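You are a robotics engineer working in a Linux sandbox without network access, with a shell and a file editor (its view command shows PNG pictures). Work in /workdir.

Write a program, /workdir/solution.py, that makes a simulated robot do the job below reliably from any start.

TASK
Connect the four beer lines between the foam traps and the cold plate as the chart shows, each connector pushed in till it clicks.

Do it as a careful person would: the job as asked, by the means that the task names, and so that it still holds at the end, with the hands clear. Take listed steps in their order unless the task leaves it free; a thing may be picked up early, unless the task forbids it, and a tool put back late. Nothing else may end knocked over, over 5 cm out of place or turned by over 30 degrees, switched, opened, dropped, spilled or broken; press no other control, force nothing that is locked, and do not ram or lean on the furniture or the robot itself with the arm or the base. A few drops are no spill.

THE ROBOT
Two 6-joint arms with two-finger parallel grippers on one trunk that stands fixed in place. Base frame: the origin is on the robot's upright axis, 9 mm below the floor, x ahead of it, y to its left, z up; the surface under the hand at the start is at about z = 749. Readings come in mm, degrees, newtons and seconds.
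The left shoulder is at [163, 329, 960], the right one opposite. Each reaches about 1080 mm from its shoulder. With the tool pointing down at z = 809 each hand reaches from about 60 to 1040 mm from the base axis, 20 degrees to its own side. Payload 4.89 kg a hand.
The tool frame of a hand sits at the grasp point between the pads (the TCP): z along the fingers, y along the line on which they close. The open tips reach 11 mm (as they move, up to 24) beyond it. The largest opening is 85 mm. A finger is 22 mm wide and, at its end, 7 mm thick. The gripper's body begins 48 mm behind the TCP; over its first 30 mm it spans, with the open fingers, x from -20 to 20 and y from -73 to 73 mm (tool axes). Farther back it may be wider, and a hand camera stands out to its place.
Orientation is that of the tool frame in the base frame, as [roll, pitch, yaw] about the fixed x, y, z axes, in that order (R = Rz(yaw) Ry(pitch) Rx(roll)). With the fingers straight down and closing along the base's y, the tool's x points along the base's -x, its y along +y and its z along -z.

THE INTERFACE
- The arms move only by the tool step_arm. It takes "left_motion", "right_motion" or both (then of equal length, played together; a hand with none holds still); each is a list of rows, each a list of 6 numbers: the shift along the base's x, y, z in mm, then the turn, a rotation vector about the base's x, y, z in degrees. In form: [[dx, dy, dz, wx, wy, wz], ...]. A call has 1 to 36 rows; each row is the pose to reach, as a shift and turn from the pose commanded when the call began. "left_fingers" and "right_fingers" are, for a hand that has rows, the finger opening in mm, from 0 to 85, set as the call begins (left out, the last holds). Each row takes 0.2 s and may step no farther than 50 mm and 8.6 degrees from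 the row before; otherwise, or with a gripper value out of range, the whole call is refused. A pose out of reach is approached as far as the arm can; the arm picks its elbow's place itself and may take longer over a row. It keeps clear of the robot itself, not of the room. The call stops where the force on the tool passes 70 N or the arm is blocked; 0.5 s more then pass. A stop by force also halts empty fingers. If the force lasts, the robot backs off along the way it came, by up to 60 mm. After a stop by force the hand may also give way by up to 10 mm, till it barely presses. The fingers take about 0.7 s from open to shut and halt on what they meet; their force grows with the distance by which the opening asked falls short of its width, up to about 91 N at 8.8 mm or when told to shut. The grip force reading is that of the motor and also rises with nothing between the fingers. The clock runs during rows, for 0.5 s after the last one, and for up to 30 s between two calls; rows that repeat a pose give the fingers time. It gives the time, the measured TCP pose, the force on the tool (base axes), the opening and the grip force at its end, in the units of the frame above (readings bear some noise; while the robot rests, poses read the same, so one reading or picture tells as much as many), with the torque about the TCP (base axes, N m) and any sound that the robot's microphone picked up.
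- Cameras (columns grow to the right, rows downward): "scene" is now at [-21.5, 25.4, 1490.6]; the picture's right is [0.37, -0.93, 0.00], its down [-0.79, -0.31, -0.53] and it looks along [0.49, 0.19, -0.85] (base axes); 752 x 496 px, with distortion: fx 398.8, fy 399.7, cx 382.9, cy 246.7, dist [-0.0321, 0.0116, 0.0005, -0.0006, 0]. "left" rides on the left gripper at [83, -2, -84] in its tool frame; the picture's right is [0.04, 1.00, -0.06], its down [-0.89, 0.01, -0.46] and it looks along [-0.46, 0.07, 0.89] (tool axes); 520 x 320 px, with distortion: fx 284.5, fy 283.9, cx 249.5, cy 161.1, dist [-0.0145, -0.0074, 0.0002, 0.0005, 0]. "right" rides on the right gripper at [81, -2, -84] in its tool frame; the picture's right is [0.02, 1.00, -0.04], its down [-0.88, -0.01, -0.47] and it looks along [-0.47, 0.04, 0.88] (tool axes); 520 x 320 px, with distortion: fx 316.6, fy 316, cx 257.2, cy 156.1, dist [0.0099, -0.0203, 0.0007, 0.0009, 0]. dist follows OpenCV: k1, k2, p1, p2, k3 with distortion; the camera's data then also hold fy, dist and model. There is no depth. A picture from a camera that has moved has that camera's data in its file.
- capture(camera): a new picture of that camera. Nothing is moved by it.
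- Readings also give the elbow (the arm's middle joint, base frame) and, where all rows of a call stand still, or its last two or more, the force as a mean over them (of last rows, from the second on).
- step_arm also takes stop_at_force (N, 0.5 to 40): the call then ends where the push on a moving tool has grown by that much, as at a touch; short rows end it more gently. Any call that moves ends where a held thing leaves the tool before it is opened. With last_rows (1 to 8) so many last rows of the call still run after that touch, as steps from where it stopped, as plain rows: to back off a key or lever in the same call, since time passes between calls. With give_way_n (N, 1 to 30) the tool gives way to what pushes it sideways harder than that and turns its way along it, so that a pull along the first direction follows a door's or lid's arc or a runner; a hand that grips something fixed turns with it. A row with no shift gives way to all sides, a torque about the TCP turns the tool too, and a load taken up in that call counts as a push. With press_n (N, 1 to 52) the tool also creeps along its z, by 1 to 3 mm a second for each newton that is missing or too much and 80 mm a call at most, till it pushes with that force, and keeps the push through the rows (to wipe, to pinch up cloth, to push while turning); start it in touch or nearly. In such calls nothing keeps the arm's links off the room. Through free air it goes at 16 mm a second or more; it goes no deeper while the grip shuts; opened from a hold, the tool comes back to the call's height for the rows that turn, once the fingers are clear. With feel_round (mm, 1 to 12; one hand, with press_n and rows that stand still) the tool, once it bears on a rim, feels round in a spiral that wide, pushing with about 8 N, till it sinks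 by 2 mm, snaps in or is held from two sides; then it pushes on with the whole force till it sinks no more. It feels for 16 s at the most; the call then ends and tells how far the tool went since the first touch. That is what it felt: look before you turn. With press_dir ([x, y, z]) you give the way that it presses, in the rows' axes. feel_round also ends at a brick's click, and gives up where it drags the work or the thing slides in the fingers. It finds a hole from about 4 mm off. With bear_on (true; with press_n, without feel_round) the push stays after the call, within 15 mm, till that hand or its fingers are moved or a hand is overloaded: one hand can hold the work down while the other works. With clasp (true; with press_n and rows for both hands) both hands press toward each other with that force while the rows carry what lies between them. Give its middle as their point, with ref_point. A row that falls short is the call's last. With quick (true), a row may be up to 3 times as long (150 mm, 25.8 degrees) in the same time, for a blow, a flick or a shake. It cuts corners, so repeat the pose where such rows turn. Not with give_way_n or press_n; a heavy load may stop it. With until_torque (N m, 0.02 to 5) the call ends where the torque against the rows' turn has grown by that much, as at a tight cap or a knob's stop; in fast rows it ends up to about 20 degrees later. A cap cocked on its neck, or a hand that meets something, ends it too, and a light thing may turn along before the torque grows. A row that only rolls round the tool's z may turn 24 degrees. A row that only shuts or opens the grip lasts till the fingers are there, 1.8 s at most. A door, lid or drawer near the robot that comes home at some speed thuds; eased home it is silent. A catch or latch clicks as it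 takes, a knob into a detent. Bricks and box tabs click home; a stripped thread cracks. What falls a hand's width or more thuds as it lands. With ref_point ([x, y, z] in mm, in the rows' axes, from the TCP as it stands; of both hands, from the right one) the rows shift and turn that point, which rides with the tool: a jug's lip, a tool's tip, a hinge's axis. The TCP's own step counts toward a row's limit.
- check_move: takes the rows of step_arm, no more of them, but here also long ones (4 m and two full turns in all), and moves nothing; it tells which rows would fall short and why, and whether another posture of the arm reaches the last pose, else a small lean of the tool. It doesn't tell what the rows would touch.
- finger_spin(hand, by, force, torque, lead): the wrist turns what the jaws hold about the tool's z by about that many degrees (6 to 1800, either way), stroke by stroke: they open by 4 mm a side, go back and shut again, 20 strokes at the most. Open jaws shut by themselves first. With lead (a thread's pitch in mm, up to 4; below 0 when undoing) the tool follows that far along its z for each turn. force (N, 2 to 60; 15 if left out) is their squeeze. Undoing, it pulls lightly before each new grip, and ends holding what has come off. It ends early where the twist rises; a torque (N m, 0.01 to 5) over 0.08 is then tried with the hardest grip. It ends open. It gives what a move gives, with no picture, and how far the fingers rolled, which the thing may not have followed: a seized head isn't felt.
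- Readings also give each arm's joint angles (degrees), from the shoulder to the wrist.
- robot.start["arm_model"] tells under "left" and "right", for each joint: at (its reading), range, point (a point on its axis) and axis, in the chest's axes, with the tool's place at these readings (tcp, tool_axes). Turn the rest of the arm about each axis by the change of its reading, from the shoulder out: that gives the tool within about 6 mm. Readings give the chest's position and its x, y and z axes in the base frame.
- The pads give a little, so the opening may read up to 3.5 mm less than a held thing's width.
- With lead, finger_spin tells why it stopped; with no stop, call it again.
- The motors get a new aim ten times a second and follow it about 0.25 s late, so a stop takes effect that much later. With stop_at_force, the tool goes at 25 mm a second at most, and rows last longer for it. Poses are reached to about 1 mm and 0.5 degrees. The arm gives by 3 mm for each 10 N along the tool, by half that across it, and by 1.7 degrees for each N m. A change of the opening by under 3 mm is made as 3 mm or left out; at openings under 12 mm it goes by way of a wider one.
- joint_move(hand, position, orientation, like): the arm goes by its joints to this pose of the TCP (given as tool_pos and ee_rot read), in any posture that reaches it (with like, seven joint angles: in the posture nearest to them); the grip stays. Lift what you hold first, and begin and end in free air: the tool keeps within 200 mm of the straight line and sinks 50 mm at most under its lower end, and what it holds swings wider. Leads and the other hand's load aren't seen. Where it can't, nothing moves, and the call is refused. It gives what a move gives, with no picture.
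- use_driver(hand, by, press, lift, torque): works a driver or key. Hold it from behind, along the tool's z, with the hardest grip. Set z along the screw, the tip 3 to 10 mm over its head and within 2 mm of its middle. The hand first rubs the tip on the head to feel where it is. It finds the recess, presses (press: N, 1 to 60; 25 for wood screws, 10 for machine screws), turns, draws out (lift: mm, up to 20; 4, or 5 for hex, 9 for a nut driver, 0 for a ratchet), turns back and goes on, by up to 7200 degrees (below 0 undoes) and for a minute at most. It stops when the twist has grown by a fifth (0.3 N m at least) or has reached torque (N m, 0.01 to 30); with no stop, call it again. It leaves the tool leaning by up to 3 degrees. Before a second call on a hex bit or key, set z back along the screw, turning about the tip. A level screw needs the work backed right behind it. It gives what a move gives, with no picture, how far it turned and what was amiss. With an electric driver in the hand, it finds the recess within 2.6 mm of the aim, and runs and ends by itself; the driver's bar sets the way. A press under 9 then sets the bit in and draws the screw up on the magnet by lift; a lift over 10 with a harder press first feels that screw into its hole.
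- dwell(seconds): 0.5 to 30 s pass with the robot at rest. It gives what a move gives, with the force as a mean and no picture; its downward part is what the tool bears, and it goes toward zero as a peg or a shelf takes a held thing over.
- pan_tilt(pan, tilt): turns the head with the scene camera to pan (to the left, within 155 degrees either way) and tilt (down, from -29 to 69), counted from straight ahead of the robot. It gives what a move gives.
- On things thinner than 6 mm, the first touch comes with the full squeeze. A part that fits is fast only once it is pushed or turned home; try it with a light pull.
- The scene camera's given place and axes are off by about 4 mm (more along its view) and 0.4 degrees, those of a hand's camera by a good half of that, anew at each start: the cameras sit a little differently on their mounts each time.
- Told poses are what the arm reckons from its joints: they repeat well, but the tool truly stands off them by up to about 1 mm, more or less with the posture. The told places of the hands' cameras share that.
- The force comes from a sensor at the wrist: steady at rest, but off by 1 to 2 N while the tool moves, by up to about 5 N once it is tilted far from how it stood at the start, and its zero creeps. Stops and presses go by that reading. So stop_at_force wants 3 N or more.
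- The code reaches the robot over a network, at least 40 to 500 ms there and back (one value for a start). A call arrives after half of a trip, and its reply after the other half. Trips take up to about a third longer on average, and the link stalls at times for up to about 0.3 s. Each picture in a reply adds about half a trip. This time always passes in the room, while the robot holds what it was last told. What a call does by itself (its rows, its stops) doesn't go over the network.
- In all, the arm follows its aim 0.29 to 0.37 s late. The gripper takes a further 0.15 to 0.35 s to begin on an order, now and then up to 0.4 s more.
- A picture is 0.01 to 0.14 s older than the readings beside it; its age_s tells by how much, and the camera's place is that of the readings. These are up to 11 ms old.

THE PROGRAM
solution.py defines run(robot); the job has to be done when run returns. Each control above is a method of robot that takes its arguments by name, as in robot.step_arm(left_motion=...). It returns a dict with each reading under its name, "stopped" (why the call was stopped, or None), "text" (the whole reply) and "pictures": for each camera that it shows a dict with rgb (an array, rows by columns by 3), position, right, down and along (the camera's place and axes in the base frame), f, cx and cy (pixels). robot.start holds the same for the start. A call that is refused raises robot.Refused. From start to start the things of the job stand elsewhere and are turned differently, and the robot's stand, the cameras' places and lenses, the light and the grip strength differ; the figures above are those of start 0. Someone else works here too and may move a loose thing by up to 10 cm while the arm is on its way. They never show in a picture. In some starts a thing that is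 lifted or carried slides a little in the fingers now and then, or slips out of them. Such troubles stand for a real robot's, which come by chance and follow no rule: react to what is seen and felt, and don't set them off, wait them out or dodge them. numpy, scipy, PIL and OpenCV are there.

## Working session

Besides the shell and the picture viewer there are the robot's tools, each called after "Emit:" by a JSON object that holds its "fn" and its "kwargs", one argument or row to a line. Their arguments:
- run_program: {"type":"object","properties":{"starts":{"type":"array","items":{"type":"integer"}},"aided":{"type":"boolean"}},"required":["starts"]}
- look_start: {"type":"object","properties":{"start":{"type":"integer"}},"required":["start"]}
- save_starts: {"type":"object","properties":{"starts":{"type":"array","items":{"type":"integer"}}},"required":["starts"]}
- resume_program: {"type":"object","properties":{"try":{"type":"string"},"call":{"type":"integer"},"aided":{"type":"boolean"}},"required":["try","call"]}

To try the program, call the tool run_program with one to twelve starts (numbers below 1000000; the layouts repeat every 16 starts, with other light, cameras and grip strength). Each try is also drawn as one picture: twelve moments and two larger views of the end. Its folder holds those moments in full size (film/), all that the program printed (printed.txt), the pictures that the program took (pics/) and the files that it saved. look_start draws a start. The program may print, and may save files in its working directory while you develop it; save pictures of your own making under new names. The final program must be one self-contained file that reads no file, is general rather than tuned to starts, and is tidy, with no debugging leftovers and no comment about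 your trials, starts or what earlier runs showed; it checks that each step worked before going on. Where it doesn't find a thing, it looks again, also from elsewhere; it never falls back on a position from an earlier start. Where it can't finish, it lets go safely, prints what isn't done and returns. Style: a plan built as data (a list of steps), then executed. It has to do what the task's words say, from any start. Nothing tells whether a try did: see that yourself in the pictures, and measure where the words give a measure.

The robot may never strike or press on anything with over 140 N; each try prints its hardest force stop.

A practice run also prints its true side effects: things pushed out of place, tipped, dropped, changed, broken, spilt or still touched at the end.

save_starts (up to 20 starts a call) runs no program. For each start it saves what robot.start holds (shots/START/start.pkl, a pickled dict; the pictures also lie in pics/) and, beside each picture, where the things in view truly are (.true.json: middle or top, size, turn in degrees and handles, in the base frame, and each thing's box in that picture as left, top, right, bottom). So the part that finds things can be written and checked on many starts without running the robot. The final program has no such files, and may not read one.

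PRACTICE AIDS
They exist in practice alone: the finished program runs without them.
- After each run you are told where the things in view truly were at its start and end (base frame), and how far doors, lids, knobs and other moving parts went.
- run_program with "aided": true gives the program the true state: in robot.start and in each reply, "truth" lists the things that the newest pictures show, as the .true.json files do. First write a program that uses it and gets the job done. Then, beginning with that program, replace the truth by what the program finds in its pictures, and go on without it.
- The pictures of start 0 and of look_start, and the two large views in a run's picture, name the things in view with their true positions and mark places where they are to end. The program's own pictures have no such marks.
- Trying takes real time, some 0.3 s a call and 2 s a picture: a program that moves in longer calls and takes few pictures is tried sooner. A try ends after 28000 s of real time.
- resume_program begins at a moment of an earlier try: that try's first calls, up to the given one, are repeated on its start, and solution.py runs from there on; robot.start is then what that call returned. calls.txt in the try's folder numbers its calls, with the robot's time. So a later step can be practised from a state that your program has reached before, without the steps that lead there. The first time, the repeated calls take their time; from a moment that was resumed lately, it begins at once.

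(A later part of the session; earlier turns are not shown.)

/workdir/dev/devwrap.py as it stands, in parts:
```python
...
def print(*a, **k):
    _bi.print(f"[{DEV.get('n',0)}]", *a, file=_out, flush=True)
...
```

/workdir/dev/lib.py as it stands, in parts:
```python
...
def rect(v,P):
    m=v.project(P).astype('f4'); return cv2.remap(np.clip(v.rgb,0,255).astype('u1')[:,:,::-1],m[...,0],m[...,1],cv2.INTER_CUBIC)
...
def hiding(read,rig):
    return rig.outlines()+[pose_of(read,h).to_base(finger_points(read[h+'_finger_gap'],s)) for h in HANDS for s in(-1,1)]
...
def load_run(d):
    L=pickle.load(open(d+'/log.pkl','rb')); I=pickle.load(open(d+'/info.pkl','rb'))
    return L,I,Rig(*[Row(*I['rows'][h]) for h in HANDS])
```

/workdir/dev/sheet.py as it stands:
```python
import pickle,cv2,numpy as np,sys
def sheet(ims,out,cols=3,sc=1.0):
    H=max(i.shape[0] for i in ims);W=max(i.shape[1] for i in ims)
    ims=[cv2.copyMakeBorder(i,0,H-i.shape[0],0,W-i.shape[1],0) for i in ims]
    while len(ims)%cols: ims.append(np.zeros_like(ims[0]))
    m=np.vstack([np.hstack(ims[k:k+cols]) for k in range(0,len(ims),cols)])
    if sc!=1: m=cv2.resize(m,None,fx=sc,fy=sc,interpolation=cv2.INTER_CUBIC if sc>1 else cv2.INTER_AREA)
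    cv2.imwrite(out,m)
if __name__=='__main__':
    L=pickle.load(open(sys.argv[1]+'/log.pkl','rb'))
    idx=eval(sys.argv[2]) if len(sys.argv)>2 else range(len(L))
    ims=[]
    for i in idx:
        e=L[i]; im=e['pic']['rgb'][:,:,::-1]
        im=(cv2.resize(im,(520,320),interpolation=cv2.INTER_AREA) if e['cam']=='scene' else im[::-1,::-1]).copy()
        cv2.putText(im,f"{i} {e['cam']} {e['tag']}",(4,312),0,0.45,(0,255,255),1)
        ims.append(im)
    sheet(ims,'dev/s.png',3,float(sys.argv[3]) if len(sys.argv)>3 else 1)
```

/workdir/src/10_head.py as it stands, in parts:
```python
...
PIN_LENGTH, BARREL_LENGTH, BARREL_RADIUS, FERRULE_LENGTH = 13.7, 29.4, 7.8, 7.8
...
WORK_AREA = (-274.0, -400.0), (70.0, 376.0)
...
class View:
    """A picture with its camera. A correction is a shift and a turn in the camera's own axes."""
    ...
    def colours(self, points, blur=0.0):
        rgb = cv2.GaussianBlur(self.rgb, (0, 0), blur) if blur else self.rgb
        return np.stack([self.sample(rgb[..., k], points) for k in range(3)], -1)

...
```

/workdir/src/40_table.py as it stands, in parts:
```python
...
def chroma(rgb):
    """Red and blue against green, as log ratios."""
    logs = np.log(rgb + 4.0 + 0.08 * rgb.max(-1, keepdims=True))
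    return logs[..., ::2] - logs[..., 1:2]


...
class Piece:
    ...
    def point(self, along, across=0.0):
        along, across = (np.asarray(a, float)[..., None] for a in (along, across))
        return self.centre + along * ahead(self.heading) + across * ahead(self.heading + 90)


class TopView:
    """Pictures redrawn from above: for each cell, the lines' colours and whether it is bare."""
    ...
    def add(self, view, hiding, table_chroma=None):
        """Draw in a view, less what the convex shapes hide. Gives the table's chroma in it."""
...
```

```bash
cd /workdir && cat src/30_shapes.py src/50_arms.py src/65_insertion.py
```

```text
# -------------------------------------------------------------------------------------- shapes

@dataclass(eq=False)
class Pose:
    position: np.ndarray
    axes: np.ndarray

    def shifted(self, shift):
        return Pose(self.position + shift, self.axes)

    def drawn_back(self, distance):
        return self.shifted(-distance * self.axes[:, 2])

    def to_base(self, points):
        return np.asarray(points, float) @ self.axes.T + self.position

    def to_tool(self, points):
        return (np.asarray(points, float) - self.position) @ self.axes

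    def toward(self, other, share):
        return Pose(self.position + share * (other.position - self.position),
                    turn(share * turn_between(self.axes, other.axes)) @ self.axes)

    def row_to(self, other):
        return np.r_[other.position - self.position, turn_between(self.axes, other.axes)].tolist()


def pose_with(axes, tool_point, place):
    """The pose with these axes that brings a point of the tool frame to a place."""
    return Pose(place - axes @ np.asarray(tool_point, float), axes)


def box_points(low, high, counts=(2, 2, 2)):
    return np.array(list(itertools.product(*map(np.linspace, low, high, counts))))


def tip_reach(gap):
    """How far the finger tips stand beyond the TCP at this opening."""
    return np.interp(gap, [16, 26, 36, 60, 85], [24.4, 23.9, 23.0, 19.0, 11.0])


def finger_points(gap, side):
    """Points on the outline of one finger and its links, in the tool frame."""
    heights = [-48, -27, -12, 2, tip_reach(gap)]
    z = np.linspace(heights[0], heights[-1], 14)
    half_width = np.interp(z, heights, [20, 20, 12, 11, 11])
    thickness = np.interp(z, heights, [39, 31, 16, 9, 7])
    outline = [(x, y) for x in (-1, 1) for y in (0, 0.5, 1)] + [(x, 1) for x in (-0.5, 0, 0.5)]
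    return np.vstack([np.c_[x * half_width, side * (gap / 2 + y * thickness), z]
                      for x, y in outline])


@functools.lru_cache(maxsize=None)
def hand_points(gap):
    """Points on the outline of a gripper with its camera and wrist, in the tool frame."""
    body = [box_points((-20, -65, -78), (20, 65, -62), (4, 9, 2)),
            box_points((68, -18, -112), (102, 18, -72), (3, 3, 3))]
    rings = [radius * ahead(angle) + z * UP for angle in range(0, 360, 20)
             for radius, z in ((42, -85), (42, -115), (48, -145), (48, -180))]
    return np.vstack([finger_points(gap, -1), finger_points(gap, 1)] + body + rings)


class Rig:
    """The two blocks. Its frame lies on the table between them, in the plane of their faces."""

    def __init__(self, traps, plate):
        self.rows = {"left": traps, "right": plate}
        self.scale = (traps.pitch + plate.pitch) / (2 * SOCKET_PITCH)
        middle = (traps.middle + plate.middle) / 2
        self.table = middle[2] - self.scale * SOCKET_HEIGHT
        self.frame = Row(np.r_[middle[:2], self.table], heading_of(traps.middle - plate.middle) - 90)
        self.blocks = [self.box(row, 0, BLOCK_HALF_WIDTH, BLOCK_HEIGHT) for row in (traps, plate)]
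        self.blocks.append(self.box(traps, TRAP_SETBACK, TRAP_HALF_WIDTH, TRAP_HEIGHT))
        self.plugs = {}

    def box(self, row, setback, half_width, height):
        foot = self.frame.local(row.middle) * [1, 1, 0]
        return (foot + self.scale * np.array([setback, -half_width, -20]),
                foot + self.scale * np.array([BLOCK_DEPTH, half_width, height]))

    def socket(self, hand, number):
        return np.r_[self.rows[hand].sockets[number, :2], self.table + self.scale * SOCKET_HEIGHT]

    def clearance(self, points):
        """The least distance from points to the blocks and to what is plugged into them."""
        local = self.frame.local(points)
        return min(np.linalg.norm(local - np.clip(local, low, high), axis=-1).min()
                   for low, high in self.blocks + list(self.plugs.values()))

    def add_plug(self, hand, number):
        mouth = self.frame.local(self.socket(hand, number))
        self.plugs[hand, number] = mouth + [-45, -9, -60], mouth + [0, 9, 9]

    def outlines(self):
        return [self.frame.point(*box_points(low * [1, 1, 0], high, (9, 9, 9)).T)
                for low, high in self.blocks]

    def loop(self, trap, socket):
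        """About where a line will lie on the table when it is plugged in at both ends."""
        first, second = (self.frame.local(self.socket(*end))[1] for end in zip(HANDS, (trap, socket)))
        across, out, _ = ahead(np.arange(1, 180, 2)).T
        depth = 0.53 * TUBE_LENGTH - 0.42 * (first - second)
        return self.frame.point(-25 - (depth + 15) * out ** 0.75,
                                (first + second + (first - second) * across) / 2, BARREL_RADIUS)


# ---------------------------------------------------------------------------------------- arms

STIFFNESS = 3.0


class Linkage:
    """Where an arm's wrist stands for a pose of its tool, from the robot's arm model."""

    def __init__(self, model, chest):
        points = np.array(model["point"]) + chest
        tcp, tool_z = np.array(model["tcp"]) + chest, np.array(model["tool_axes"][2])
        self.base = points[0]
        self.shoulder = np.r_[points[0, :2], points[1, 2]]
        self.hand_length = (tcp - points[5]) @ tool_z
        centre = tcp - self.hand_length * tool_z
        self.wrist_length = np.linalg.norm(centre - points[5])
        across = np.array(model["axis"][1])
        across *= np.sign(across @ np.cross(UP, centre - self.base))
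        self.wrist_offset = (centre - self.base) @ across
        self.forearm_offset = (points[4] - self.base) @ across
        self.length = sum(np.linalg.norm(np.cross(points[b] - points[a], across))
                          for a, b in ((1, 3), (3, 4)))

    def bearing(self, pose):
        """The wrist's centre, and the heading of the upright plane in which the arm bends."""
        centre = pose.position - self.hand_length * pose.axes[:, 2]
        radius = max(np.hypot(*(centre - self.base)[:2]), abs(self.wrist_offset))
        offset = np.degrees(np.arcsin(self.wrist_offset / radius))
        return centre, heading_of(centre - self.base) - offset

    def wrist(self, pose):
        """The wrist's centre and the end of the forearm."""
        centre, heading = self.bearing(pose)
        across = ahead(heading + 90)
        forward = unit(np.cross(pose.axes[:, 2], across))
        return centre, (centre - self.wrist_length * forward
                        + (self.forearm_offset - self.wrist_offset) * across)

    def reaches(self, pose):
        """Neither folded against its own base, nor stretched straight, nor twisted to its stop."""
        centre, forearm = self.wrist(pose)
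        twist = wrap(heading_of(pose.axes[:, 1]) - 90) - self.bearing(pose)[1]
        return (np.hypot(*(centre - self.base)[:2]) > 228
                and np.linalg.norm(centre - self.shoulder) > 290
                and np.linalg.norm(forearm - self.base) < self.length - 6 and abs(twist) < 168)


def nearest_on(path, pose):
    """The pose on a path that lies nearest to a pose."""
    weights, nearest = np.array([1, 1, 1, 0.3, 0.3, 0.3]), []
    for first, second in zip(path, path[1:]):
        leg, offset = weights * first.row_to(second), weights * first.row_to(pose)
        share = np.clip(offset @ leg / (leg @ leg + 1e-9), 0, 1)
        nearest.append((np.linalg.norm(offset - share * leg), first.toward(second, share)))
    return min(nearest, key=lambda pair: pair[0])[1]


class Arms:
    """Moves the hands through poses and keeps the newest readings and sounds."""

    def __init__(self, robot):
        self.robot, self.reading, self.sounds = robot, robot.start, []
        self.aim = {hand: self.pose(hand) for hand in HANDS}
        self.correction = {camera: np.zeros(6) for camera in HANDS + ("scene",)}
        chest = np.array(robot.start["chest position"])
        self.linkage = {hand: Linkage(robot.start["arm_model"][hand], chest) for hand in HANDS}
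        self.eye = {hand: self.pose(hand).to_tool(robot.start["pictures"][hand]["position"])
                    for hand in HANDS}

    def pose(self, hand):
        axes = Rotation.from_euler("xyz", self.reading[hand + "_ee_rot"], degrees=True)
        return Pose(np.array(self.reading[hand + "_tool_pos"], float), axes.as_matrix())

    def force(self, hand):
        return np.array(self.reading[hand + "_ft_force"], float)

    def torque(self, hand):
        return np.array(self.reading[hand + "_wrist_torque"], float)

    def gap(self, hand):
        return float(self.reading[hand + "_finger_gap"])

    def lag(self, hand):
        return np.linalg.norm(self.pose(hand).position - self.aim[hand].position)

    def heard(self, sound):
        return any(sound in noise for noise in self.sounds)

    def look(self, camera):
        picture = self.robot.capture(camera=camera)["pictures"][camera]
        return View(picture, self.correction[camera])

    def viewpoint(self, hand, target, axes, distance, angle=17.0):
        """The pose whose camera sees the target this far off, this many degrees from the tool's z."""
        sight = np.array([-np.sin(np.radians(angle)), 0.0, np.cos(np.radians(angle))])
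        return pose_with(axes, self.eye[hand] + distance * sight, target)

    def can_follow(self, hand, path):
        rows = [self.aim[hand].row_to(pose) for pose in path]
        try:
            return "short" not in self.robot.check_move(**{hand + "_motion": rows})["text"]
        except self.robot.Refused:
            return False

    def rows(self, paths, step):
        """The hands' paths, cut into equally many short steps."""
        rows = {hand: [] for hand in paths}
        last = {hand: self.aim[hand] for hand in paths}
        for leg in zip(*paths.values()):
            goals = dict(zip(paths, leg))
            spans = np.array([last[hand].row_to(goal) for hand, goal in goals.items()])
            count = int(max(np.linalg.norm(spans[:, :3], axis=1).max() / step,
                            np.linalg.norm(spans[:, 3:], axis=1).max() / 7.0, 1.0) + 0.99)
            for hand, goal in goals.items():
                rows[hand] += [last[hand].toward(goal, (i + 1) / count) for i in range(count)]
            last = goals
        return rows

    def still_ahead(self, rows):
        """What is left of the rows of a move that was stopped."""
        away = sum(np.linalg.norm([self.aim[hand].row_to(pose) for pose in poses], axis=1)
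                   for hand, poses in rows.items())
        first = min(away.argmin() + 1, len(away) - 1)
        return {hand: poses[first:] for hand, poses in rows.items()}

    def move(self, paths, fingers=None, step=40.0, **options):
        """Take each hand through its poses, in step with the other. Gives why it stopped, or None."""
        rows = self.rows(paths, step)
        options.update({hand + "_fingers": float(gap) for hand, gap in (fingers or {}).items()})
        for first in range(0, len(next(iter(rows.values()))), 24):
            stopped = self.play({hand: rows[hand][first:first + 24] for hand in rows}, options)
            if stopped:
                return stopped
        return None

    def play(self, rows, options):
        motions = {hand + "_motion": [self.aim[hand].row_to(pose) for pose in poses]
                   for hand, poses in rows.items()}
        self.reading = self.robot.step_arm(**motions, **options)
        if self.reading.get("heard"):
            self.sounds.append(str(self.reading["heard"]))
        stopped = self.reading["stopped"]
        for hand, poses in rows.items():
            if not stopped:
                self.aim[hand] = poses[-1]
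            elif "row's line" in stopped:
                self.aim[hand] = nearest_on([self.aim[hand]] + poses, self.pose(hand))
            else:
                self.aim[hand] = self.pose(hand)
        return stopped

    def go(self, hand, *path, fingers=None, **options):
        return self.move({hand: path}, None if fingers is None else {hand: fingers}, **options)

    def set_fingers(self, hand, gap):
        self.go(hand, self.aim[hand], fingers=gap)

    def settle(self, hand, goal, within):
        """In free air, take out what is left between the measured pose and the goal."""
        for _ in range(3):
            error = np.array(self.pose(hand).row_to(goal))
            if np.linalg.norm(error[:3]) < within and np.linalg.norm(error[3:]) < 1.5 * within:
                break
            aim = self.aim[hand]
            self.go(hand, Pose(aim.position + 0.8 * error[:3], turn(0.6 * error[3:]) @ aim.axes))
        self.aim[hand] = self.pose(hand)


# ----------------------------------------------------------------------------------- insertion

# Where the hand tries the socket (up, left); a connector may sit tilted between the pads.
SEARCH = ([(up, 0) for up in (0, -2, 2, -4, 4, -6)]
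          + list(itertools.product((-1, 1, -3), (1.5, -1.5))) + [(6, 0), (-8, 0)]
          + list(itertools.product((3, -5, 5, -7), (1.5, -1.5))))
# How deep the pin is on the socket's chamfer, past it, and where the socket holds it up.
ON_CHAMFER, ENTERED, GUIDED = 0.9, 2.4, 6.5


class Insertion:
    """Puts a held connector into its socket by feel. At the mouth pose the pin just gets there."""

    def __init__(self, planner, grip, mouth):
        self.planner, self.arms, self.inward = planner, planner.arms, planner.frame.inward
        self.grip, self.hand, self.mouth = grip, grip.hand, mouth
        self.tip, self.sags = grip.tip, True
        self.tare = self.arms.force(self.hand), self.arms.torque(self.hand)
        self.arms.sounds.clear()

    def place(self, depth, up=0.0, left=0.0):
        across = self.mouth.axes[:, 1]
        return self.mouth.shifted(depth * self.inward + up * np.cross(self.inward, across)
                                  + left * across)

    def on_axis(self, depth):
        return self.place(depth).to_base(self.grip.tip)

    def depth(self):
        return (self.arms.pose(self.hand).to_base(self.tip) - self.on_axis(0)) @ self.inward

    def holds_barrel(self):
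        return BARREL_GAPS[0] < self.arms.gap(self.hand) < BARREL_GAPS[1]

    def shift(self, shift, **options):
        return self.arms.go(self.hand, self.arms.aim[self.hand].shifted(shift), **options)

    def press(self, wanted):
        """Push with about this force, and give way to what cants the pin in its socket."""
        force = self.arms.force(self.hand) - self.tare[0]
        lever = self.arms.pose(self.hand).position - self.on_axis(4)
        moment = 1000 * (self.arms.torque(self.hand) - self.tare[1]) + np.cross(lever, force)
        canting = np.cross(self.inward, moment) / (BARREL_LENGTH + PIN_LENGTH)
        along = force @ self.inward * self.inward
        sideways = np.clip((0.6 * canting + 0.3 * (force - along)) / STIFFNESS, -2, 2)
        self.shift((wanted * self.inward + along) / STIFFNESS + sideways, step=2.5)
        print('  push+', wanted, round(self.depth(), 1), self.arms.force(self.hand), self.arms.sounds)

    def press_to(self, depth, forces):
        """Push with these forces in turn till the pin is this deep. Gives whether it got there."""
        for force in forces:
            if self.depth() < depth:
                self.press(force)
        return self.depth() >= depth

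    def press_till_click(self, forces):
        """Push harder and harder, unless the hand gets farther than the pin can."""
        limit = self.depth() + PIN_LENGTH - GUIDED
        for force in forces:
            if not self.arms.heard("snap") and self.depth() < limit:
                self.press(force)
        self.press(0)

    def withdraw(self, clear=8.0):
        back = max(self.depth() + clear, 0.0) * self.inward
        self.arms.go(self.hand, self.arms.pose(self.hand).shifted(-back), step=5)

    def touch(self, up, left):
        """Set the pin gently against whatever lies ahead of this place, and give its depth."""
        if not self.holds_barrel():
            raise Trouble("the barrel has slipped out of the fingers")
        start = self.place(min(self.depth(), -3.0), up, left)
        self.arms.go(self.hand, start)
        self.arms.settle(self.hand, start, 0.4)
        self.shift((10 - self.depth()) * self.inward, step=1.2, stop_at_force=4)
        self.press(12)
        print('  push', up, left, round(self.depth(), 1))
        return self.depth()

    def find_socket(self):
        """Touch the socket's rim for its true depth, then try places till the pin sinks past it."""
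        self.mouth = self.place(self.touch(0, -8))
        for up, left in SEARCH:
            self.withdraw(3.0)
            if self.touch(up, left) > ON_CHAMFER and self.press_to(ENTERED, (12, 12)):
                self.tip = self.arms.pose(self.hand).to_tool(self.on_axis(self.depth()))
                self.sags = up >= 0
                return
        raise Trouble("the pin sinks in nowhere")

    def pitch(self, angle):
        """Lean the hand about the pin's tip, if there is room; a positive angle lowers the rear."""
        axes = turn(-angle * self.mouth.axes[:, 1]) @ self.mouth.axes
        if not self.planner.fits(self.hand, pose_with(axes, self.tip, self.on_axis(8)), 16, 0.0):
            return False
        tip = self.arms.pose(self.hand).to_base(self.tip) + 2.5 * self.inward
        self.arms.go(self.hand, pose_with(axes, self.tip, tip), step=1.2)
        print('  steer', angle, round(self.depth(), 1), self.arms.force(self.hand))
        return True

    def is_caught(self):
        """Whether the socket holds the pin against a nudge from the side."""
        across = self.mouth.axes[:, 1]
        self.press(0)
        before = self.arms.force(self.hand)
        self.shift(2.5 * across)
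        resistance = (before - self.arms.force(self.hand)) @ across
        print('  caught', round(resistance, 1))
        self.shift(-2.5 * across)
        return resistance > 2.0

    def ease_in(self):
        """Slide the pin on till the socket guides it, levelling a barrel that sits tilted."""
        for angle in np.array([0, 6, 12, 18, 24, -6, -12]) * (1 if self.sags else -1):
            if (angle == 0 or self.pitch(angle)) and self.press_to(GUIDED, (16, 16, 20)):
                break
        else:
            raise Trouble(f"the pin sticks {self.depth():.0f} mm deep")
        if not self.is_caught():
            raise Trouble("the barrel slides back between the pads")
        home = pose_with(self.arms.aim[self.hand].axes, self.tip, self.on_axis(PIN_LENGTH + 2))
        if angle and not self.planner.fits(self.hand, home, 16, 0.0):
            self.change_grip(self.place(self.depth()), 0)

    def change_grip(self, pose, gap):
        self.arms.set_fingers(self.hand, 24)
        self.arms.go(self.hand, pose, step=5)
        self.arms.settle(self.hand, pose, 0.8)
        self.arms.set_fingers(self.hand, gap)
        print('  gap', self.arms.gap(self.hand), self.arms.force(self.hand), round(self.depth(), 1)); DEV['ctx'] = None; self.arms.look(self.hand)

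    def push_home(self):
        """Push by the barrel's sides. Where the pads slide, push on its rear face instead."""
        behind = pose_with(self.mouth.axes, [-11, 0, tip_reach(0) - 3],
                           self.on_axis(-PIN_LENGTH - BARREL_LENGTH))
        for _ in range(3):
            self.press_till_click((24, 32, 40, 46, 52, 52, 55) * self.holds_barrel())
            if self.arms.heard("snap") and self.holds_barrel():
                return
            self.change_grip(behind, 9.5)
            self.shift(18 * self.inward, step=1.7, stop_at_force=10)
            self.press_till_click((20, 30, 38, 45, 50, 55, 55, 60, 60))
            self.change_grip(self.place(GUIDED), 0)
            if not self.holds_barrel():
                raise Trouble("it has dropped out of the socket")
        if not self.arms.heard("snap"):
            raise Trouble("it does not click")

    def pull(self):
        """A connector that is home bears a light pull. Then it is pressed against its seat again."""
        home = self.depth()
        for force in (-3, -3):
            self.press(force)
        print('  pull', round(self.depth(), 1), self.arms.force(self.hand), self.arms.sounds, self.depth() > home - 1.5)
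        if self.depth() < home - 1.5 or self.arms.heard("pop"):
            raise Trouble("it comes out again")
        for force in (15, 25, 25, 0):
            self.press(force)
```

```bash
cd /workdir && cat src/60_grips.py; cat build.sh dev/devwrap.py dev/t_reg.py dev/S.sh
```

```text
# --------------------------------------------------------------------------------------- grips

LEAN = 11.0
CARRY_HEIGHT = 75.0
# Steps aside (inward, left, up) at the beginning and at the end of a way, the shortest first.
DETOURS = list(itertools.product((0, -35, -80, 40), (0, -70), (0, 45, 100, 170)))
DETOUR_PAIRS = sorted(itertools.product(DETOURS, repeat=2),
                      key=lambda pair: np.linalg.norm(pair, axis=1).sum())


@dataclass(eq=False)
class End:
    """One end of a line: its hand and socket, how it was last seen, and where grips failed."""
    colour: str
    hand: str
    socket: int
    plugged: bool = False
    half_in: bool = False
    moved_clear: bool = False
    connector: Piece = None
    tube: list = field(default_factory=list)
    misses: list = field(default_factory=list)

    def __str__(self):
        return f"the {self.colour} line's connector for {SOCKET_NAMES[self.hand][self.socket]}"

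    def missed(self, piece, firm):
        return sum(firm == was_firm and np.linalg.norm(piece.centre - place) < 12
                   for place, was_firm in self.misses)


@dataclass(eq=False)
class Grip:
    """A way to take a piece. Only a firm one, square on the barrel, will do for plugging in."""
    end: End
    hand: str
    piece: Piece
    firm: bool
    lean: float
    gap: float
    pose: Pose
    cost: float

    @property
    def near(self):
        return self.pose.drawn_back(16)

    @property
    def hover(self):
        return self.pose.drawn_back(80).shifted(25 * UP)

    @property
    def slant(self):
        """The level way in which the hand leans sideways, as long as the sine of that angle."""
        across = self.pose.axes[:, 1]
        return -across[2] * unit(across * [1, 1, 0])

    @property
    def by_the_tips(self):
        """Leaning so far, the upper finger hardly reaches the middle of what lies on the table."""
        return np.linalg.norm(self.slant) > 0.45

    @property
    def lead(self):
        """How much of the line hangs between the fingers and the barrel."""
        if self.piece.radius > TUBE_RADIUS:
            return 0.0
        seen = self.end.connector or self.end.tube[0]
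        unseen = 0 if self.end.connector else max(TUBE_LENGTH - (len(self.end.tube) + 9) * TUBE_STEP, 25)
        return min(np.linalg.norm(seen.centre - self.piece.centre) + unseen, 130.0)

    @property
    def tip(self):
        """The tip of the connector's pin, in the tool frame."""
        return self.pose.to_tool(self.piece.point(BARREL_LENGTH / 2 + PIN_LENGTH))


def grip_pose(piece, offset, heading, lean, roll):
    """The pose that has the piece between the pads, with the finger tips just off the table."""
    axes = tool_axes(heading, lean, roll)
    tips = box_points((-11, -piece.radius - 7, tip_reach(0)), (11, piece.radius + 7, tip_reach(0)))
    depth = (piece.radius + (tips @ axes[2]).min() - 0.7) / axes[2, 2]
    return pose_with(axes, [0, 0, depth], piece.point(*offset))


def landings(piece, top, firm):
    """Where the fingers can come down beside a piece: (cost, offset, opening, perched).

    Perched fingers stand on other tubes and reach only the upper half of a barrel.
    """
    clutter = top.others(piece.colour) * top.seen
    loosely = not firm and piece.radius > TUBE_RADIUS
    bulky = top.wider_than(clutter, 13) + sum(top.pins.values()) - top.pins[piece.colour]
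    for along in (-3, 11, -13, 28) if loosely else (-3,):
        radius = PIN_RADIUS if along > BARREL_LENGTH / 2 else piece.radius
        for room, across, cost in ((14, 0, 0.0), (10, 0, 0.2), (6, 0, 0.6), (7, 3, 1.3), (7, -3, 1.3)):
            a, b = np.meshgrid(np.arange(-12, 12.1), radius + np.arange(1.5, room / 2 + 7.5))
            under, beside = (piece.point(along + np.r_[a, a], across + np.r_[out, -out])
                             for out in (b, b + 4))
            area = top.at(clutter, under).sum()
            cost += abs(along) / 12 + min(top.at(clutter, beside).sum(), 90) / 60
            if area < 60:
                yield cost + area / 20, (along, across), 2 * radius + room, False
            elif loosely and radius > PIN_RADIUS and top.at(bulky, under).sum() < 30:
                yield cost + 3.0, (along, across), 2 * radius + room, True


class Planner:
    """Chooses poses that the arms reach and that keep clear of the blocks and the wall."""

    def __init__(self, arms, rig):
        self.arms, self.rig, self.frame = arms, rig, rig.frame

    def fits(self, hand, pose, gap, margin=2.5):
        linkage, wall = self.arms.linkage[hand], WORK_AREA[1][1]
        if not linkage.reaches(pose):
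            return False
        if self.frame.local(np.array(linkage.wrist(pose)))[:, 1].max() > wall - 76:
            return False
        points = pose.to_base(hand_points(gap))
        return (self.frame.local(points)[:, 1].max() < wall
                and self.rig.clearance(points) > margin)

    def leg_fits(self, hand, first, second, gap, margin=2.5):
        """The same for the straight way between two poses, but for its very beginning."""
        span = first.row_to(second)
        count = int(max(np.linalg.norm(span[:3]) / 16, np.linalg.norm(span[3:]) / 6) + 0.99)
        return all(self.fits(hand, first.toward(second, (k + 1) / count), gap, margin)
                   for k in range(count))

    def ways(self, hand, goal, gap):
        """Ways of three poses from where a hand is to a goal, the most direct first."""
        start = self.arms.aim[hand]

        def beside(pose, detour):
            return pose.shifted(self.frame.point(*detour) - self.frame.middle)

        @functools.lru_cache(maxsize=None)
        def leaves(detour):
            return self.leg_fits(hand, start, beside(start, detour), gap)

        @functools.lru_cache(maxsize=None)
        def arrives(detour):
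            return self.leg_fits(hand, goal, beside(goal, detour), gap)

        for out, back in DETOUR_PAIRS:
            path = [beside(start, out), beside(goal, back), goal]
            if leaves(out) and arrives(back) and self.leg_fits(hand, *path[:2], gap, 10.0):
                yield path

    def swing(self, pose):
        """How far a hand is turned to the left from facing the blocks."""
        return wrap(heading_of(pose.axes[:, 1]) - 90 - self.frame.heading)

    def hands_apart(self, poses):
        """Whether two poses, one for each hand, leave room between the grippers and wrists."""
        spines = []
        for hand, pose in poses.items():
            centre, forearm = self.arms.linkage[hand].wrist(pose)
            spines.append(np.vstack([np.linspace(pose.position, centre, 6), forearm,
                                     pose.to_base([50, 0, -90])]))
        return np.linalg.norm(spines[0][:, None] - spines[1], axis=2).min() > 165

    def overview(self, hand, shift=(0.0, 0.0)):
        """A pose from which a hand's camera sees its half of the table between open fingers."""
        for lean, left in itertools.product((-17, -10, -3, 4, 12), (170, 145, 120)):
            target = self.frame.point(shift[0] - 150, SIDE[hand] * left + shift[1], 0)
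            pose = self.arms.viewpoint(hand, target, tool_axes(self.frame.heading, lean), 410)
            if self.fits(hand, pose, 85):
                return pose
        raise Trouble(f"the {hand} hand cannot get above the lines")

    def aside(self, hand):
        """A pose in which a hand leaves the table to the other."""
        overview = self.overview(hand)
        for left, inward in itertools.product((230, 0), (0, -80, -160)):
            shift = inward * self.frame.inward + SIDE[hand] * left * self.frame.left
            pose = overview.shifted(shift + (0 if left else 180) * UP)
            if self.fits(hand, pose, 85):
                return pose
        return overview

    def mouth(self, grip):
        """The pose that has the held pin's tip at the mouth of its socket, or None."""
        socket, inward = self.rig.socket(grip.hand, grip.end.socket), self.frame.inward
        for roll in (0, 6, 12, -6, 18, -12, 24, 30):
            pose = pose_with(tool_axes(self.frame.heading, grip.lean, roll), grip.tip, socket)
            poses = pose.shifted(-9 * inward), self.standby(pose), pose.shifted(PIN_LENGTH * inward)
            pushed = pose.shifted((PIN_LENGTH + 10) * inward)
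            if (all(self.fits(grip.hand, p, 16, 0.0) for p in poses)
                    and self.arms.linkage[grip.hand].reaches(pushed)):
                return pose
        return None

    def standby(self, mouth):
        return mouth.shifted(-22 * self.frame.inward + 45 * UP)

    def best_grip(self, end, piece, top, firm, hands):
        """The cheapest grip on a piece that the hand can reach with room for its fingers."""
        if firm:
            stances = itertools.product(hands, (0,), (LEAN, 16, 21, 26, 31), (0, 6, -6, 11, -11))
        else:
            rolls = (0, 8, 16, 23, 30, 36) if piece.radius > TUBE_RADIUS else (0, 8, 16)
            stances = itertools.product(hands, (0, 180), (LEAN, 0, 22, -11, 33),
                                        sorted({side * roll for roll in rolls for side in (-1, 1)}))
        options = sorted((cost + abs(lean - LEAN) / 12 + abs(roll) / 8 + back / 180 + 5 * (hand != end.hand),
                          hand, piece.heading + back, lean, roll, offset, gap)
                         for (hand, back, lean, roll), (cost, offset, gap, perched)
                         in itertools.product(stances, landings(piece, top, firm))
                         if not perched or (lean == 0 and abs(roll) < 10))
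        for cost, hand, heading, lean, roll, offset, gap in options:
            grip = Grip(end, hand, piece, firm, lean, gap, grip_pose(piece, offset, heading, lean, roll),
                        cost + 3 * end.missed(piece, firm))
            if (abs(wrap(heading - self.frame.heading)) <= 150
                    and self.fits(hand, grip.pose, gap) and self.fits(hand, grip.hover, 36)
                    and self.leg_fits(hand, grip.pose, grip.hover, gap)
                    and (not firm or self.mouth(grip))):
                return grip
        return None

    def firm_grip(self, end, top):
        if end.connector is None or end.missed(end.connector, True) > 1:
            return None
        return self.best_grip(end, end.connector, top, True, [end.hand])

    def any_grip(self, end, top, hands=HANDS):
        """A grip by which an end can be laid elsewhere: on its barrel, or on the tube near it."""
        pieces = [(0.0, end.connector)] if end.connector else []
        pieces += [(3.0 + k * TUBE_STEP / 30, piece) for k, piece in enumerate(end.tube[:40])
                   if k % 2 == 0 and piece.score > 0.4]
        best = None
        for extra, piece in pieces:
            if best and best.cost <= extra:
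                break
            grip = self.best_grip(end, piece, top, False, hands)
            if grip and (best is None or grip.cost + extra < best.cost):
                best = replace(grip, cost=grip.cost + extra)
        return best

    def resting_poses(self, grip, top, far_end, tied, loops):
        """Poses that lay a held end on bare table where a firm grip will fit, the best first.

        Unless it is tied, the line's far end is pushed or drawn along. The loops are where other
        lines will lie. Each pose comes with the way that the connector will point.
        """
        piece, hand, loops = grip.piece, grip.end.hand, cKDTree(loops)

        def exposure(points):
            inward, left, _ = self.frame.local(points).T
            outside = (abs(left - 15) - 270).clip(0) + 3 * (BRINK - inward).clip(0)
            return (outside + (42 - loops.query(points)[0]).clip(0)) / 6

        room = ndimage.distance_transform_edt(np.pad(top.others(piece.colour) < 0.5, 1))
        room = room[1:-1, 1:-1] * top.cell
        x, y, way = box_points((-215, -288, -30), (-47, 288, 135), (15, 49, 12)).T
        centres = self.frame.point(x, SIDE[hand] * y, BARREL_RADIUS)
        headings = self.frame.heading + SIDE[hand] * way
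        free = np.min([top.at(room, centres + along * ahead(headings)) + slack for along, slack
                       in ((-45, 16), (-25, 8), (-10, 0), (10, 0), (30, 8))], axis=0)
        places = centres - grip.lead * ahead(headings) + (piece.radius - BARREL_RADIUS) * UP
        turns, moves = wrap(headings - piece.heading), np.linalg.norm(places - piece.centre, axis=1)
        spans = np.linalg.norm(centres - far_end.centre, axis=1)
        costs = (moves / 60 + 3 * (moves < 20) + abs(turns) / 35 + abs(way - 90) / 90
                 + (36 - free).clip(0) / 5 + (200 - y).clip(0) / 60 + (-170 - x).clip(0) / 30
                 + exposure(centres))
        if tied:
            costs += (spans - TUBE_LENGTH + 50).clip(0) / 4
        else:
            span = np.linalg.norm(piece.point(grip.lead) - far_end.centre)
            pushes = 0.9 * (span - spans).clip(0) - (spans - max(span, TUBE_LENGTH)).clip(0)
            costs += exposure(far_end.point(pushes))
            costs += pushes.clip(0) / 60
            if any(self.frame.local(bit.centre)[0] < BRINK
                   for bit in grip.end.tube[12:] or grip.end.tube[-1:]):
                costs += pushes.clip(0) / 8 - x / 50
        for k in np.argsort(costs)[:4000]:
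            spin = turn(turns[k] * UP)
            pose = Pose(places[k] + spin @ (grip.pose.position - piece.centre), spin @ grip.pose.axes)
            laid = Piece(piece.colour, centres[k], headings[k], 1.0)
            if (abs(self.swing(grip.pose) + turns[k]) <= 155
                    and self.easy_to_take(hand, laid)
                    and all(self.fits(grip.hand, pose.shifted(up * UP), grip.gap) for up in (0, 100))):
                yield pose, ahead(headings[k])

    def easy_to_take(self, hand, connector):
        """Whether a firm grip fits even if the connector comes to lie a little off."""
        return any(all(self.fits(hand, pose.shifted(shift * self.frame.inward), 30)
                       for shift in (-10, 10))
                   for pose in (grip_pose(connector, (0, 0), connector.heading, 16, roll)
                                for roll in (6, -6)))


#!/bin/sh
cd /workdir; cat src/*.py > solution.py; [ "$1" = final ] || cat dev/devwrap.py >> solution.py; python3 -m py_compile solution.py; rm -rf __pycache__; wc -l solution.py


# ---- development wrapper
import pickle as _pk, sys as _sys, traceback as _tb, builtins as _bi
DEV = {'tag': ''}
np.set_printoptions(precision=1, suppress=True, linewidth=200)
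_out = open('out.txt', 'w')
def print(*a, **k):
    _bi.print(f"[{DEV.get('n',0)}]", *a, file=_out, flush=True)
def TRUTH(c):
    return [(t['centre'], t.get('tilt')) for t in (DEV.get('truth') or []) if t['name'] == c + ' connector']
np.set_printoptions(legacy='1.25')
class _Proxy:
    def __init__(s, r):
        s._r = r; s.start = r.start; s.Refused = r.Refused; s.log = []; s.calls = []; s.last = r.start
    def __getattr__(s, name):
        f = getattr(s._r, name)
        def call(**kw):
            DEV['n'] = DEV.get('n', 0) + 1
            r = f(**kw)
            st = []; fr = _sys._getframe(1)
            while fr and fr.f_code.co_name != 'run':
                st.append(fr.f_code.co_name); fr = fr.f_back
            st = [x for x in st if x not in ('look', 'play', 'move', 'go') and x[0] != '<']
            if name == 'capture':
                job = DEV.get('job'); c = kw['camera']; DEV['truth'] = r.get('truth')
                s.log.append(dict(tag=f"#{DEV['n']} {DEV['tag']} " + '/'.join(st[:2]), kind=DEV['tag'], stack=st, n=DEV['n'], cam=c, pic=r['pictures'][c], truth=r.get('truth'), ctx=DEV.get('ctx'),
                                  corr=job.arms.correction[c].copy() if job else np.zeros(6),
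                                  read={k: v for k, v in s.last.items() if k not in ('pictures', 'arm_model', 'truth', 'text')}))
            elif 'left_tool_pos' in r:
                s.last = r
                s.calls.append(dict(n=DEV['n'], name=name, stack=st, kw={k: (v[-1] if 'motion' in k else v) for k, v in kw.items()},
                                    read={k: v for k, v in r.items() if k not in ('pictures', 'arm_model', 'truth', 'text')}))
            return r
        return call
_init = Job.__init__
def _job_init(self, *a, **k):
    _init(self, *a, **k); DEV['job'] = self
Job.__init__ = _job_init
_run = run
def run(robot):
    p = _Proxy(robot)
    try:
        _run(p)
    except Exception:
        print('CRASH', _tb.format_exc()); _bi.print('CRASH')
    job = DEV.get('job')
    _pk.dump(p.log, open('log.pkl', 'wb'))
    _pk.dump(dict(calls=p.calls, rows={h: (r.middle, r.heading, r.pitch) for h, r in job.rig.rows.items()}, corr=job.arms.correction,
                  table=getattr(job, 'table', None), chart=getattr(job, 'chart', None)), open('info.pkl', 'wb'))
# detection regression over all logged surveys and close looks with truth
from lib import *
miss=false=ok=0; err=[]
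for d in sys.argv[1:]:
    try: L,I,rig=load_run(d)
    except Exception: continue
    tc={}
    S=[e for e in L if 'survey' in e['stack']]
    for a,b in zip(S[::2],S[1::2]):
        top=TopView(rig.frame,*WORK_AREA,2.0)
        for f in (a,b): tc[f['cam']]=top.add(View(f['pic'],f['corr']),hiding(f['read'],rig),tc.get(f['cam']))
        if not a['truth']: continue
        T={(t['name'],tuple(t['centre'])) for f in (a,b) for t in f['truth'] or [] if 'connector' in t['name']}
        for c in COLOURS:
            P=top.connectors(c)
            for q in P[:4]:
                if not any(n.startswith(c) and np.linalg.norm((q.centre-p)[:2])<30 for n,p in T): false+=1; print('false',d,a['n'],c,rig.frame.local(q.centre),round(q.score,2),len(top.follow(q)))
            for n,p in T:
                p=np.array(p)
                if n.startswith(c) and p[2]<rig.table+25:
                    q=min(P,key=lambda q:np.linalg.norm(q.centre-p),default=None)
                    if q is None or np.linalg.norm((q.centre-p)[:2])>6: miss+=1; print('miss',d,a['n'],c,rig.frame.local(p),q and np.linalg.norm(q.centre-p).round())
                    else: ok+=1; err.append([(q.centre-p)@ahead(q.heading),(q.centre-p)@ahead(q.heading+90),q.score])
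print(ok,miss,np.mean(err,0).round(2),np.std(err,0).round(2),np.min(err,0))
#!/bin/sh
dev/sum.sh "$@" | grep -v pushes | sed "s/line's connector for//g; s/Trying again: could not//; s/ in the clear//" | cut -c1-170; python3 dev/stops.py "$@" | cut -c1-200
```

```bash
cd /workdir && cat dev/lib.py dev/t_seq.py dev/ed.py; ls runs | tail -30
```

```text
import glob,sys,pickle,json,os
sys.path.insert(0,'/workdir/dev')
exec(compile(''.join(open(f).read() for f in sorted(glob.glob('/workdir/src/*.py'))),'src','exec'))
from sheet import sheet
np.set_printoptions(precision=1,suppress=True,linewidth=170,legacy='1.25')
def shots(): return sorted(int(p.split('/')[-2]) for p in glob.glob('/workdir/shots/*/start.pkl'))
def shot(i): return pickle.load(open(f'/workdir/shots/{i}/start.pkl','rb'))
def truth(i):
    seen={}
    for f in glob.glob(f'/workdir/shots/{i}/pics/*.true.json'):
        for t in json.load(open(f))['things']:
            if 'centre' in t: seen[(t['name'],tuple(t['centre']))]=t
    return list(seen.values())
def rect(v,P):
    m=v.project(P).astype('f4'); return cv2.remap(np.clip(v.rgb,0,255).astype('u1')[:,:,::-1],m[...,0],m[...,1],cv2.INTER_CUBIC)
_rows=pickle.load(open('/workdir/dev/rows.pkl','rb'))
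def rig_of(i):
    (a,_),(b,_)=_rows[i]; return Row((a+b)/2,heading_of(a-b)-90)
def pose_of(read,hand):
    return Pose(np.array(read[hand+'_tool_pos'],float),Rotation.from_euler('xyz',read[hand+'_ee_rot'],degrees=True).as_matrix())
def hiding(read,rig):
    return rig.outlines()+[pose_of(read,h).to_base(finger_points(read[h+'_finger_gap'],s)) for h in HANDS for s in(-1,1)]
BGR=dict(red=(0,0,255),yellow=(0,255,255),blue=(255,80,0),white=(255,255,255))
def draw_top(top,pieces=(),T=(),sc=1.5):
    im=(top.seen*60)[...,None]*np.array([.6,1,.6])+ (top.clutter.clip(0,1)*top.seen)[...,None]*np.array([60,-30,60])
    for c in COLOURS: im=im*(1-top.paint[c][...,None])+top.paint[c][...,None]*np.array(BGR[c])
    im=cv2.resize(im.clip(0,255).astype('u1')[::-1,::-1],None,fx=sc,fy=sc)
    def px(p):
        i=(top.frame.local(p)[:2]-top.low)/top.cell; return (int(im.shape[1]-(i[1]+.5)*sc),int(im.shape[0]-(i[0]+.5)*sc))
    for p in pieces:
        cv2.line(im,px(p.centre),px(p.point(35)),(0,255,0),1); cv2.circle(im,px(p.centre),2,(0,160,0),-1); cv2.putText(im,f'{p.score:.2f}',px(p.point(0,14)),0,.35,BGR[p.colour])
    for p in T: cv2.circle(im,px(p.centre),1,(0,0,0) if p.score>.4 else (0,255,0),-1)
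    return im
def load_run(d):
    L=pickle.load(open(d+'/log.pkl','rb')); I=pickle.load(open(d+'/info.pkl','rb'))
    return L,I,Rig(*[Row(*I['rows'][h]) for h in HANDS])
# t_seq.py RUN [a b]: all surveys of a run as photo top views, with the next step
from lib import *
import re
d=sys.argv[1]; L,I,rig=load_run(d); a,b=(map(int,sys.argv[2:4]) if len(sys.argv)>2 else (0,9999)); ims=[]
steps=[(int(m[1]),m[2]) for l in open(d+'/out.txt') if (m:=re.match(r"\[(\d+)\] STEP (.*)",l))]
S=[e for e in L if 'survey' in e['stack']]
X,Y=np.meshgrid(np.arange(30,-300,-1.3),np.arange(400,-420,-1.3),indexing='ij'); P=rig.frame.point(X,Y,6)
for f,g in zip(S[::2],S[1::2]):
    if not a<=g['n']<=b: continue
    im=np.where((Y>0)[...,None],rect(View(f['pic'],f['corr']),P),rect(View(g['pic'],g['corr']),P)).copy()
    s=next((w for n,w in steps if n==g['n']),'').replace("line's connector for ",'')
    cv2.putText(im,f"{g['n']} {s}",(4,im.shape[0]-6),0,.5,(255,255,255),1); ims.append(im)
sheet(ims[:15],'dev/s.png',3,1.0)
def ed(f,*pairs):
    f='/workdir/'+f; s=open(f).read()
    for p in pairs:
        if len(p)==2:
            assert s.count(p[0])==1,(f,s.count(p[0]),p[0]); s=s.replace(*p)
        else:
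            a=s.index(p[0]); b=s.index(p[1],a+1) if p[1] else len(s); s=s[:a]+p[2]+s[b:]
    open(f,'w').write(s)
015_start8
015_start9
016_start15
016_start26
016_start8
016_start9
017_start26
018_start19
018_start20
018_start22
018_start24
018_start25
018_start26
018_start28
018_start29
018_start31
018_start58
019_start24
019_start25
019_start29
019_start60
019_start61
019_start63
019_start64
019_start68
019_start70
019_start72
019_start73
019_start74
020_start63
```

```bash
cd /workdir && cat > dev/t_floor.py <<'E'
from lib import *
ims=[]
for d in sys.argv[1:]:
    L,I,rig=load_run(d)
    S=[e for e in L if 'survey' in e['stack']]
    f,g=S[0],S[1]
    X,Y=np.meshgrid(np.arange(-200,-300,-1.0),np.arange(400,-420,-1.0),indexing='ij'); P=rig.frame.point(X,Y,BARREL_RADIUS)
    im=np.where((Y>0)[...,None],rect(View(f['pic'],f['corr']),P),rect(View(g['pic'],g['corr']),P)).copy()
    im[58,::8]=255; im[74,::8]=255
    ims.append(im)
    out=[]
    for e,sg in ((f,1),(g,-1)):
        v=View(e['pic'],e['corr'])
        tab=np.median(chroma(v.colours(rig.frame.point(*np.meshgrid(np.arange(-240,-20,4.),sg*np.arange(0,280,4.)),8),.8)).reshape(-1,2),0)
        fl=chroma(v.colours(rig.frame.point(*np.meshgrid(np.arange(-274,-264,2.),sg*np.arange(0,350,4.)),8),.8)).reshape(-1,2)-tab
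        out.append((np.percentile(np.hypot(*fl.T),[50,95]).round(2).tolist(),round(float(np.median(np.degrees(np.arctan2(fl[:,1],fl[:,0])))))))
        top=TopView(rig.frame,*WORK_AREA,2.0); top.add(v,hiding(e['read'],rig))
        m=(top.paint['red']>.9)&(top.x>-245)&(top.y>-300); m=cv2.erode(m.astype('u1'),np.ones((2,2)))>0
        t=chroma(v.colours(top.points,.8))[m]-tab
        if len(t): out.append(('red',np.percentile(np.hypot(*t.T),[5,50]).round(2).tolist(),round(float(np.median(np.degrees(np.arctan2(t[:,1],t[:,0])))))))
    print(d,out)
sheet(ims,'dev/s.png',2,1.0)
E
python3 dev/t_floor.py runs/019*
```

```text
runs/019_start24 [([0.09, 0.34], -29), ('red', [0.65, 0.83], -9), ([0.34, 0.48], 7), ('red', [0.67, 0.94], -2)]
runs/019_start25 [([0.03, 0.05], 27), ('red', [0.65, 0.77], 2), ([0.42, 0.51], -28), ('red', [0.69, 0.94], 3)]
runs/019_start29 [([0.23, 0.29], -15), ('red', [0.64, 0.83], 0), ([0.32, 0.37], -21), ('red', [0.65, 0.95], -2)]
runs/019_start60 [([0.38, 0.87], -30), ('red', [0.68, 0.83], 12), ([0.02, 0.15], -4), ('red', [0.7, 0.98], 7)]
runs/019_start61 [([0.37, 0.62], -39), ('red', [0.65, 0.83], 2), ([0.48, 0.62], -49), ('red', [0.65, 0.88], -5)]
runs/019_start63 [([0.41, 0.77], -25), ('red', [0.71, 0.87], 6), ([0.34, 0.48], -27), ('red', [0.74, 0.9], -5)]
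runs/019_start64 [([0.39, 1.27], -20), ('red', [0.63, 0.77], 4), ([0.16, 0.47], -19), ('red', [0.67, 0.89], 5)]
runs/019_start68 [([0.44, 0.94], -14), ('red', [0.69, 0.92], 0), ([0.35, 0.57], -15), ('red', [0.7, 0.94], -10)]
runs/019_start70 [([0.39, 1.38], -48), ('red', [0.65, 0.78], -5), ([0.29, 0.5], -38), ('red', [0.68, 0.88], -8)]
runs/019_start72 [([0.32, 1.02], -32), ('red', [0.63, 0.77], 4), ([0.31, 0.44], -32), ('red', [0.67, 0.91], -1)]
runs/019_start73 [([0.33, 0.56], -15), ('red', [0.64, 0.8], 2), ([0.38, 0.42], -19), ('red', [0.66, 0.85], 7)]
runs/019_start74 [([0.45, 1.35], -36), ('red', [0.67, 0.85], -1), ([0.44, 1.21], -44), ('red', [0.67, 0.93], -18)]
```

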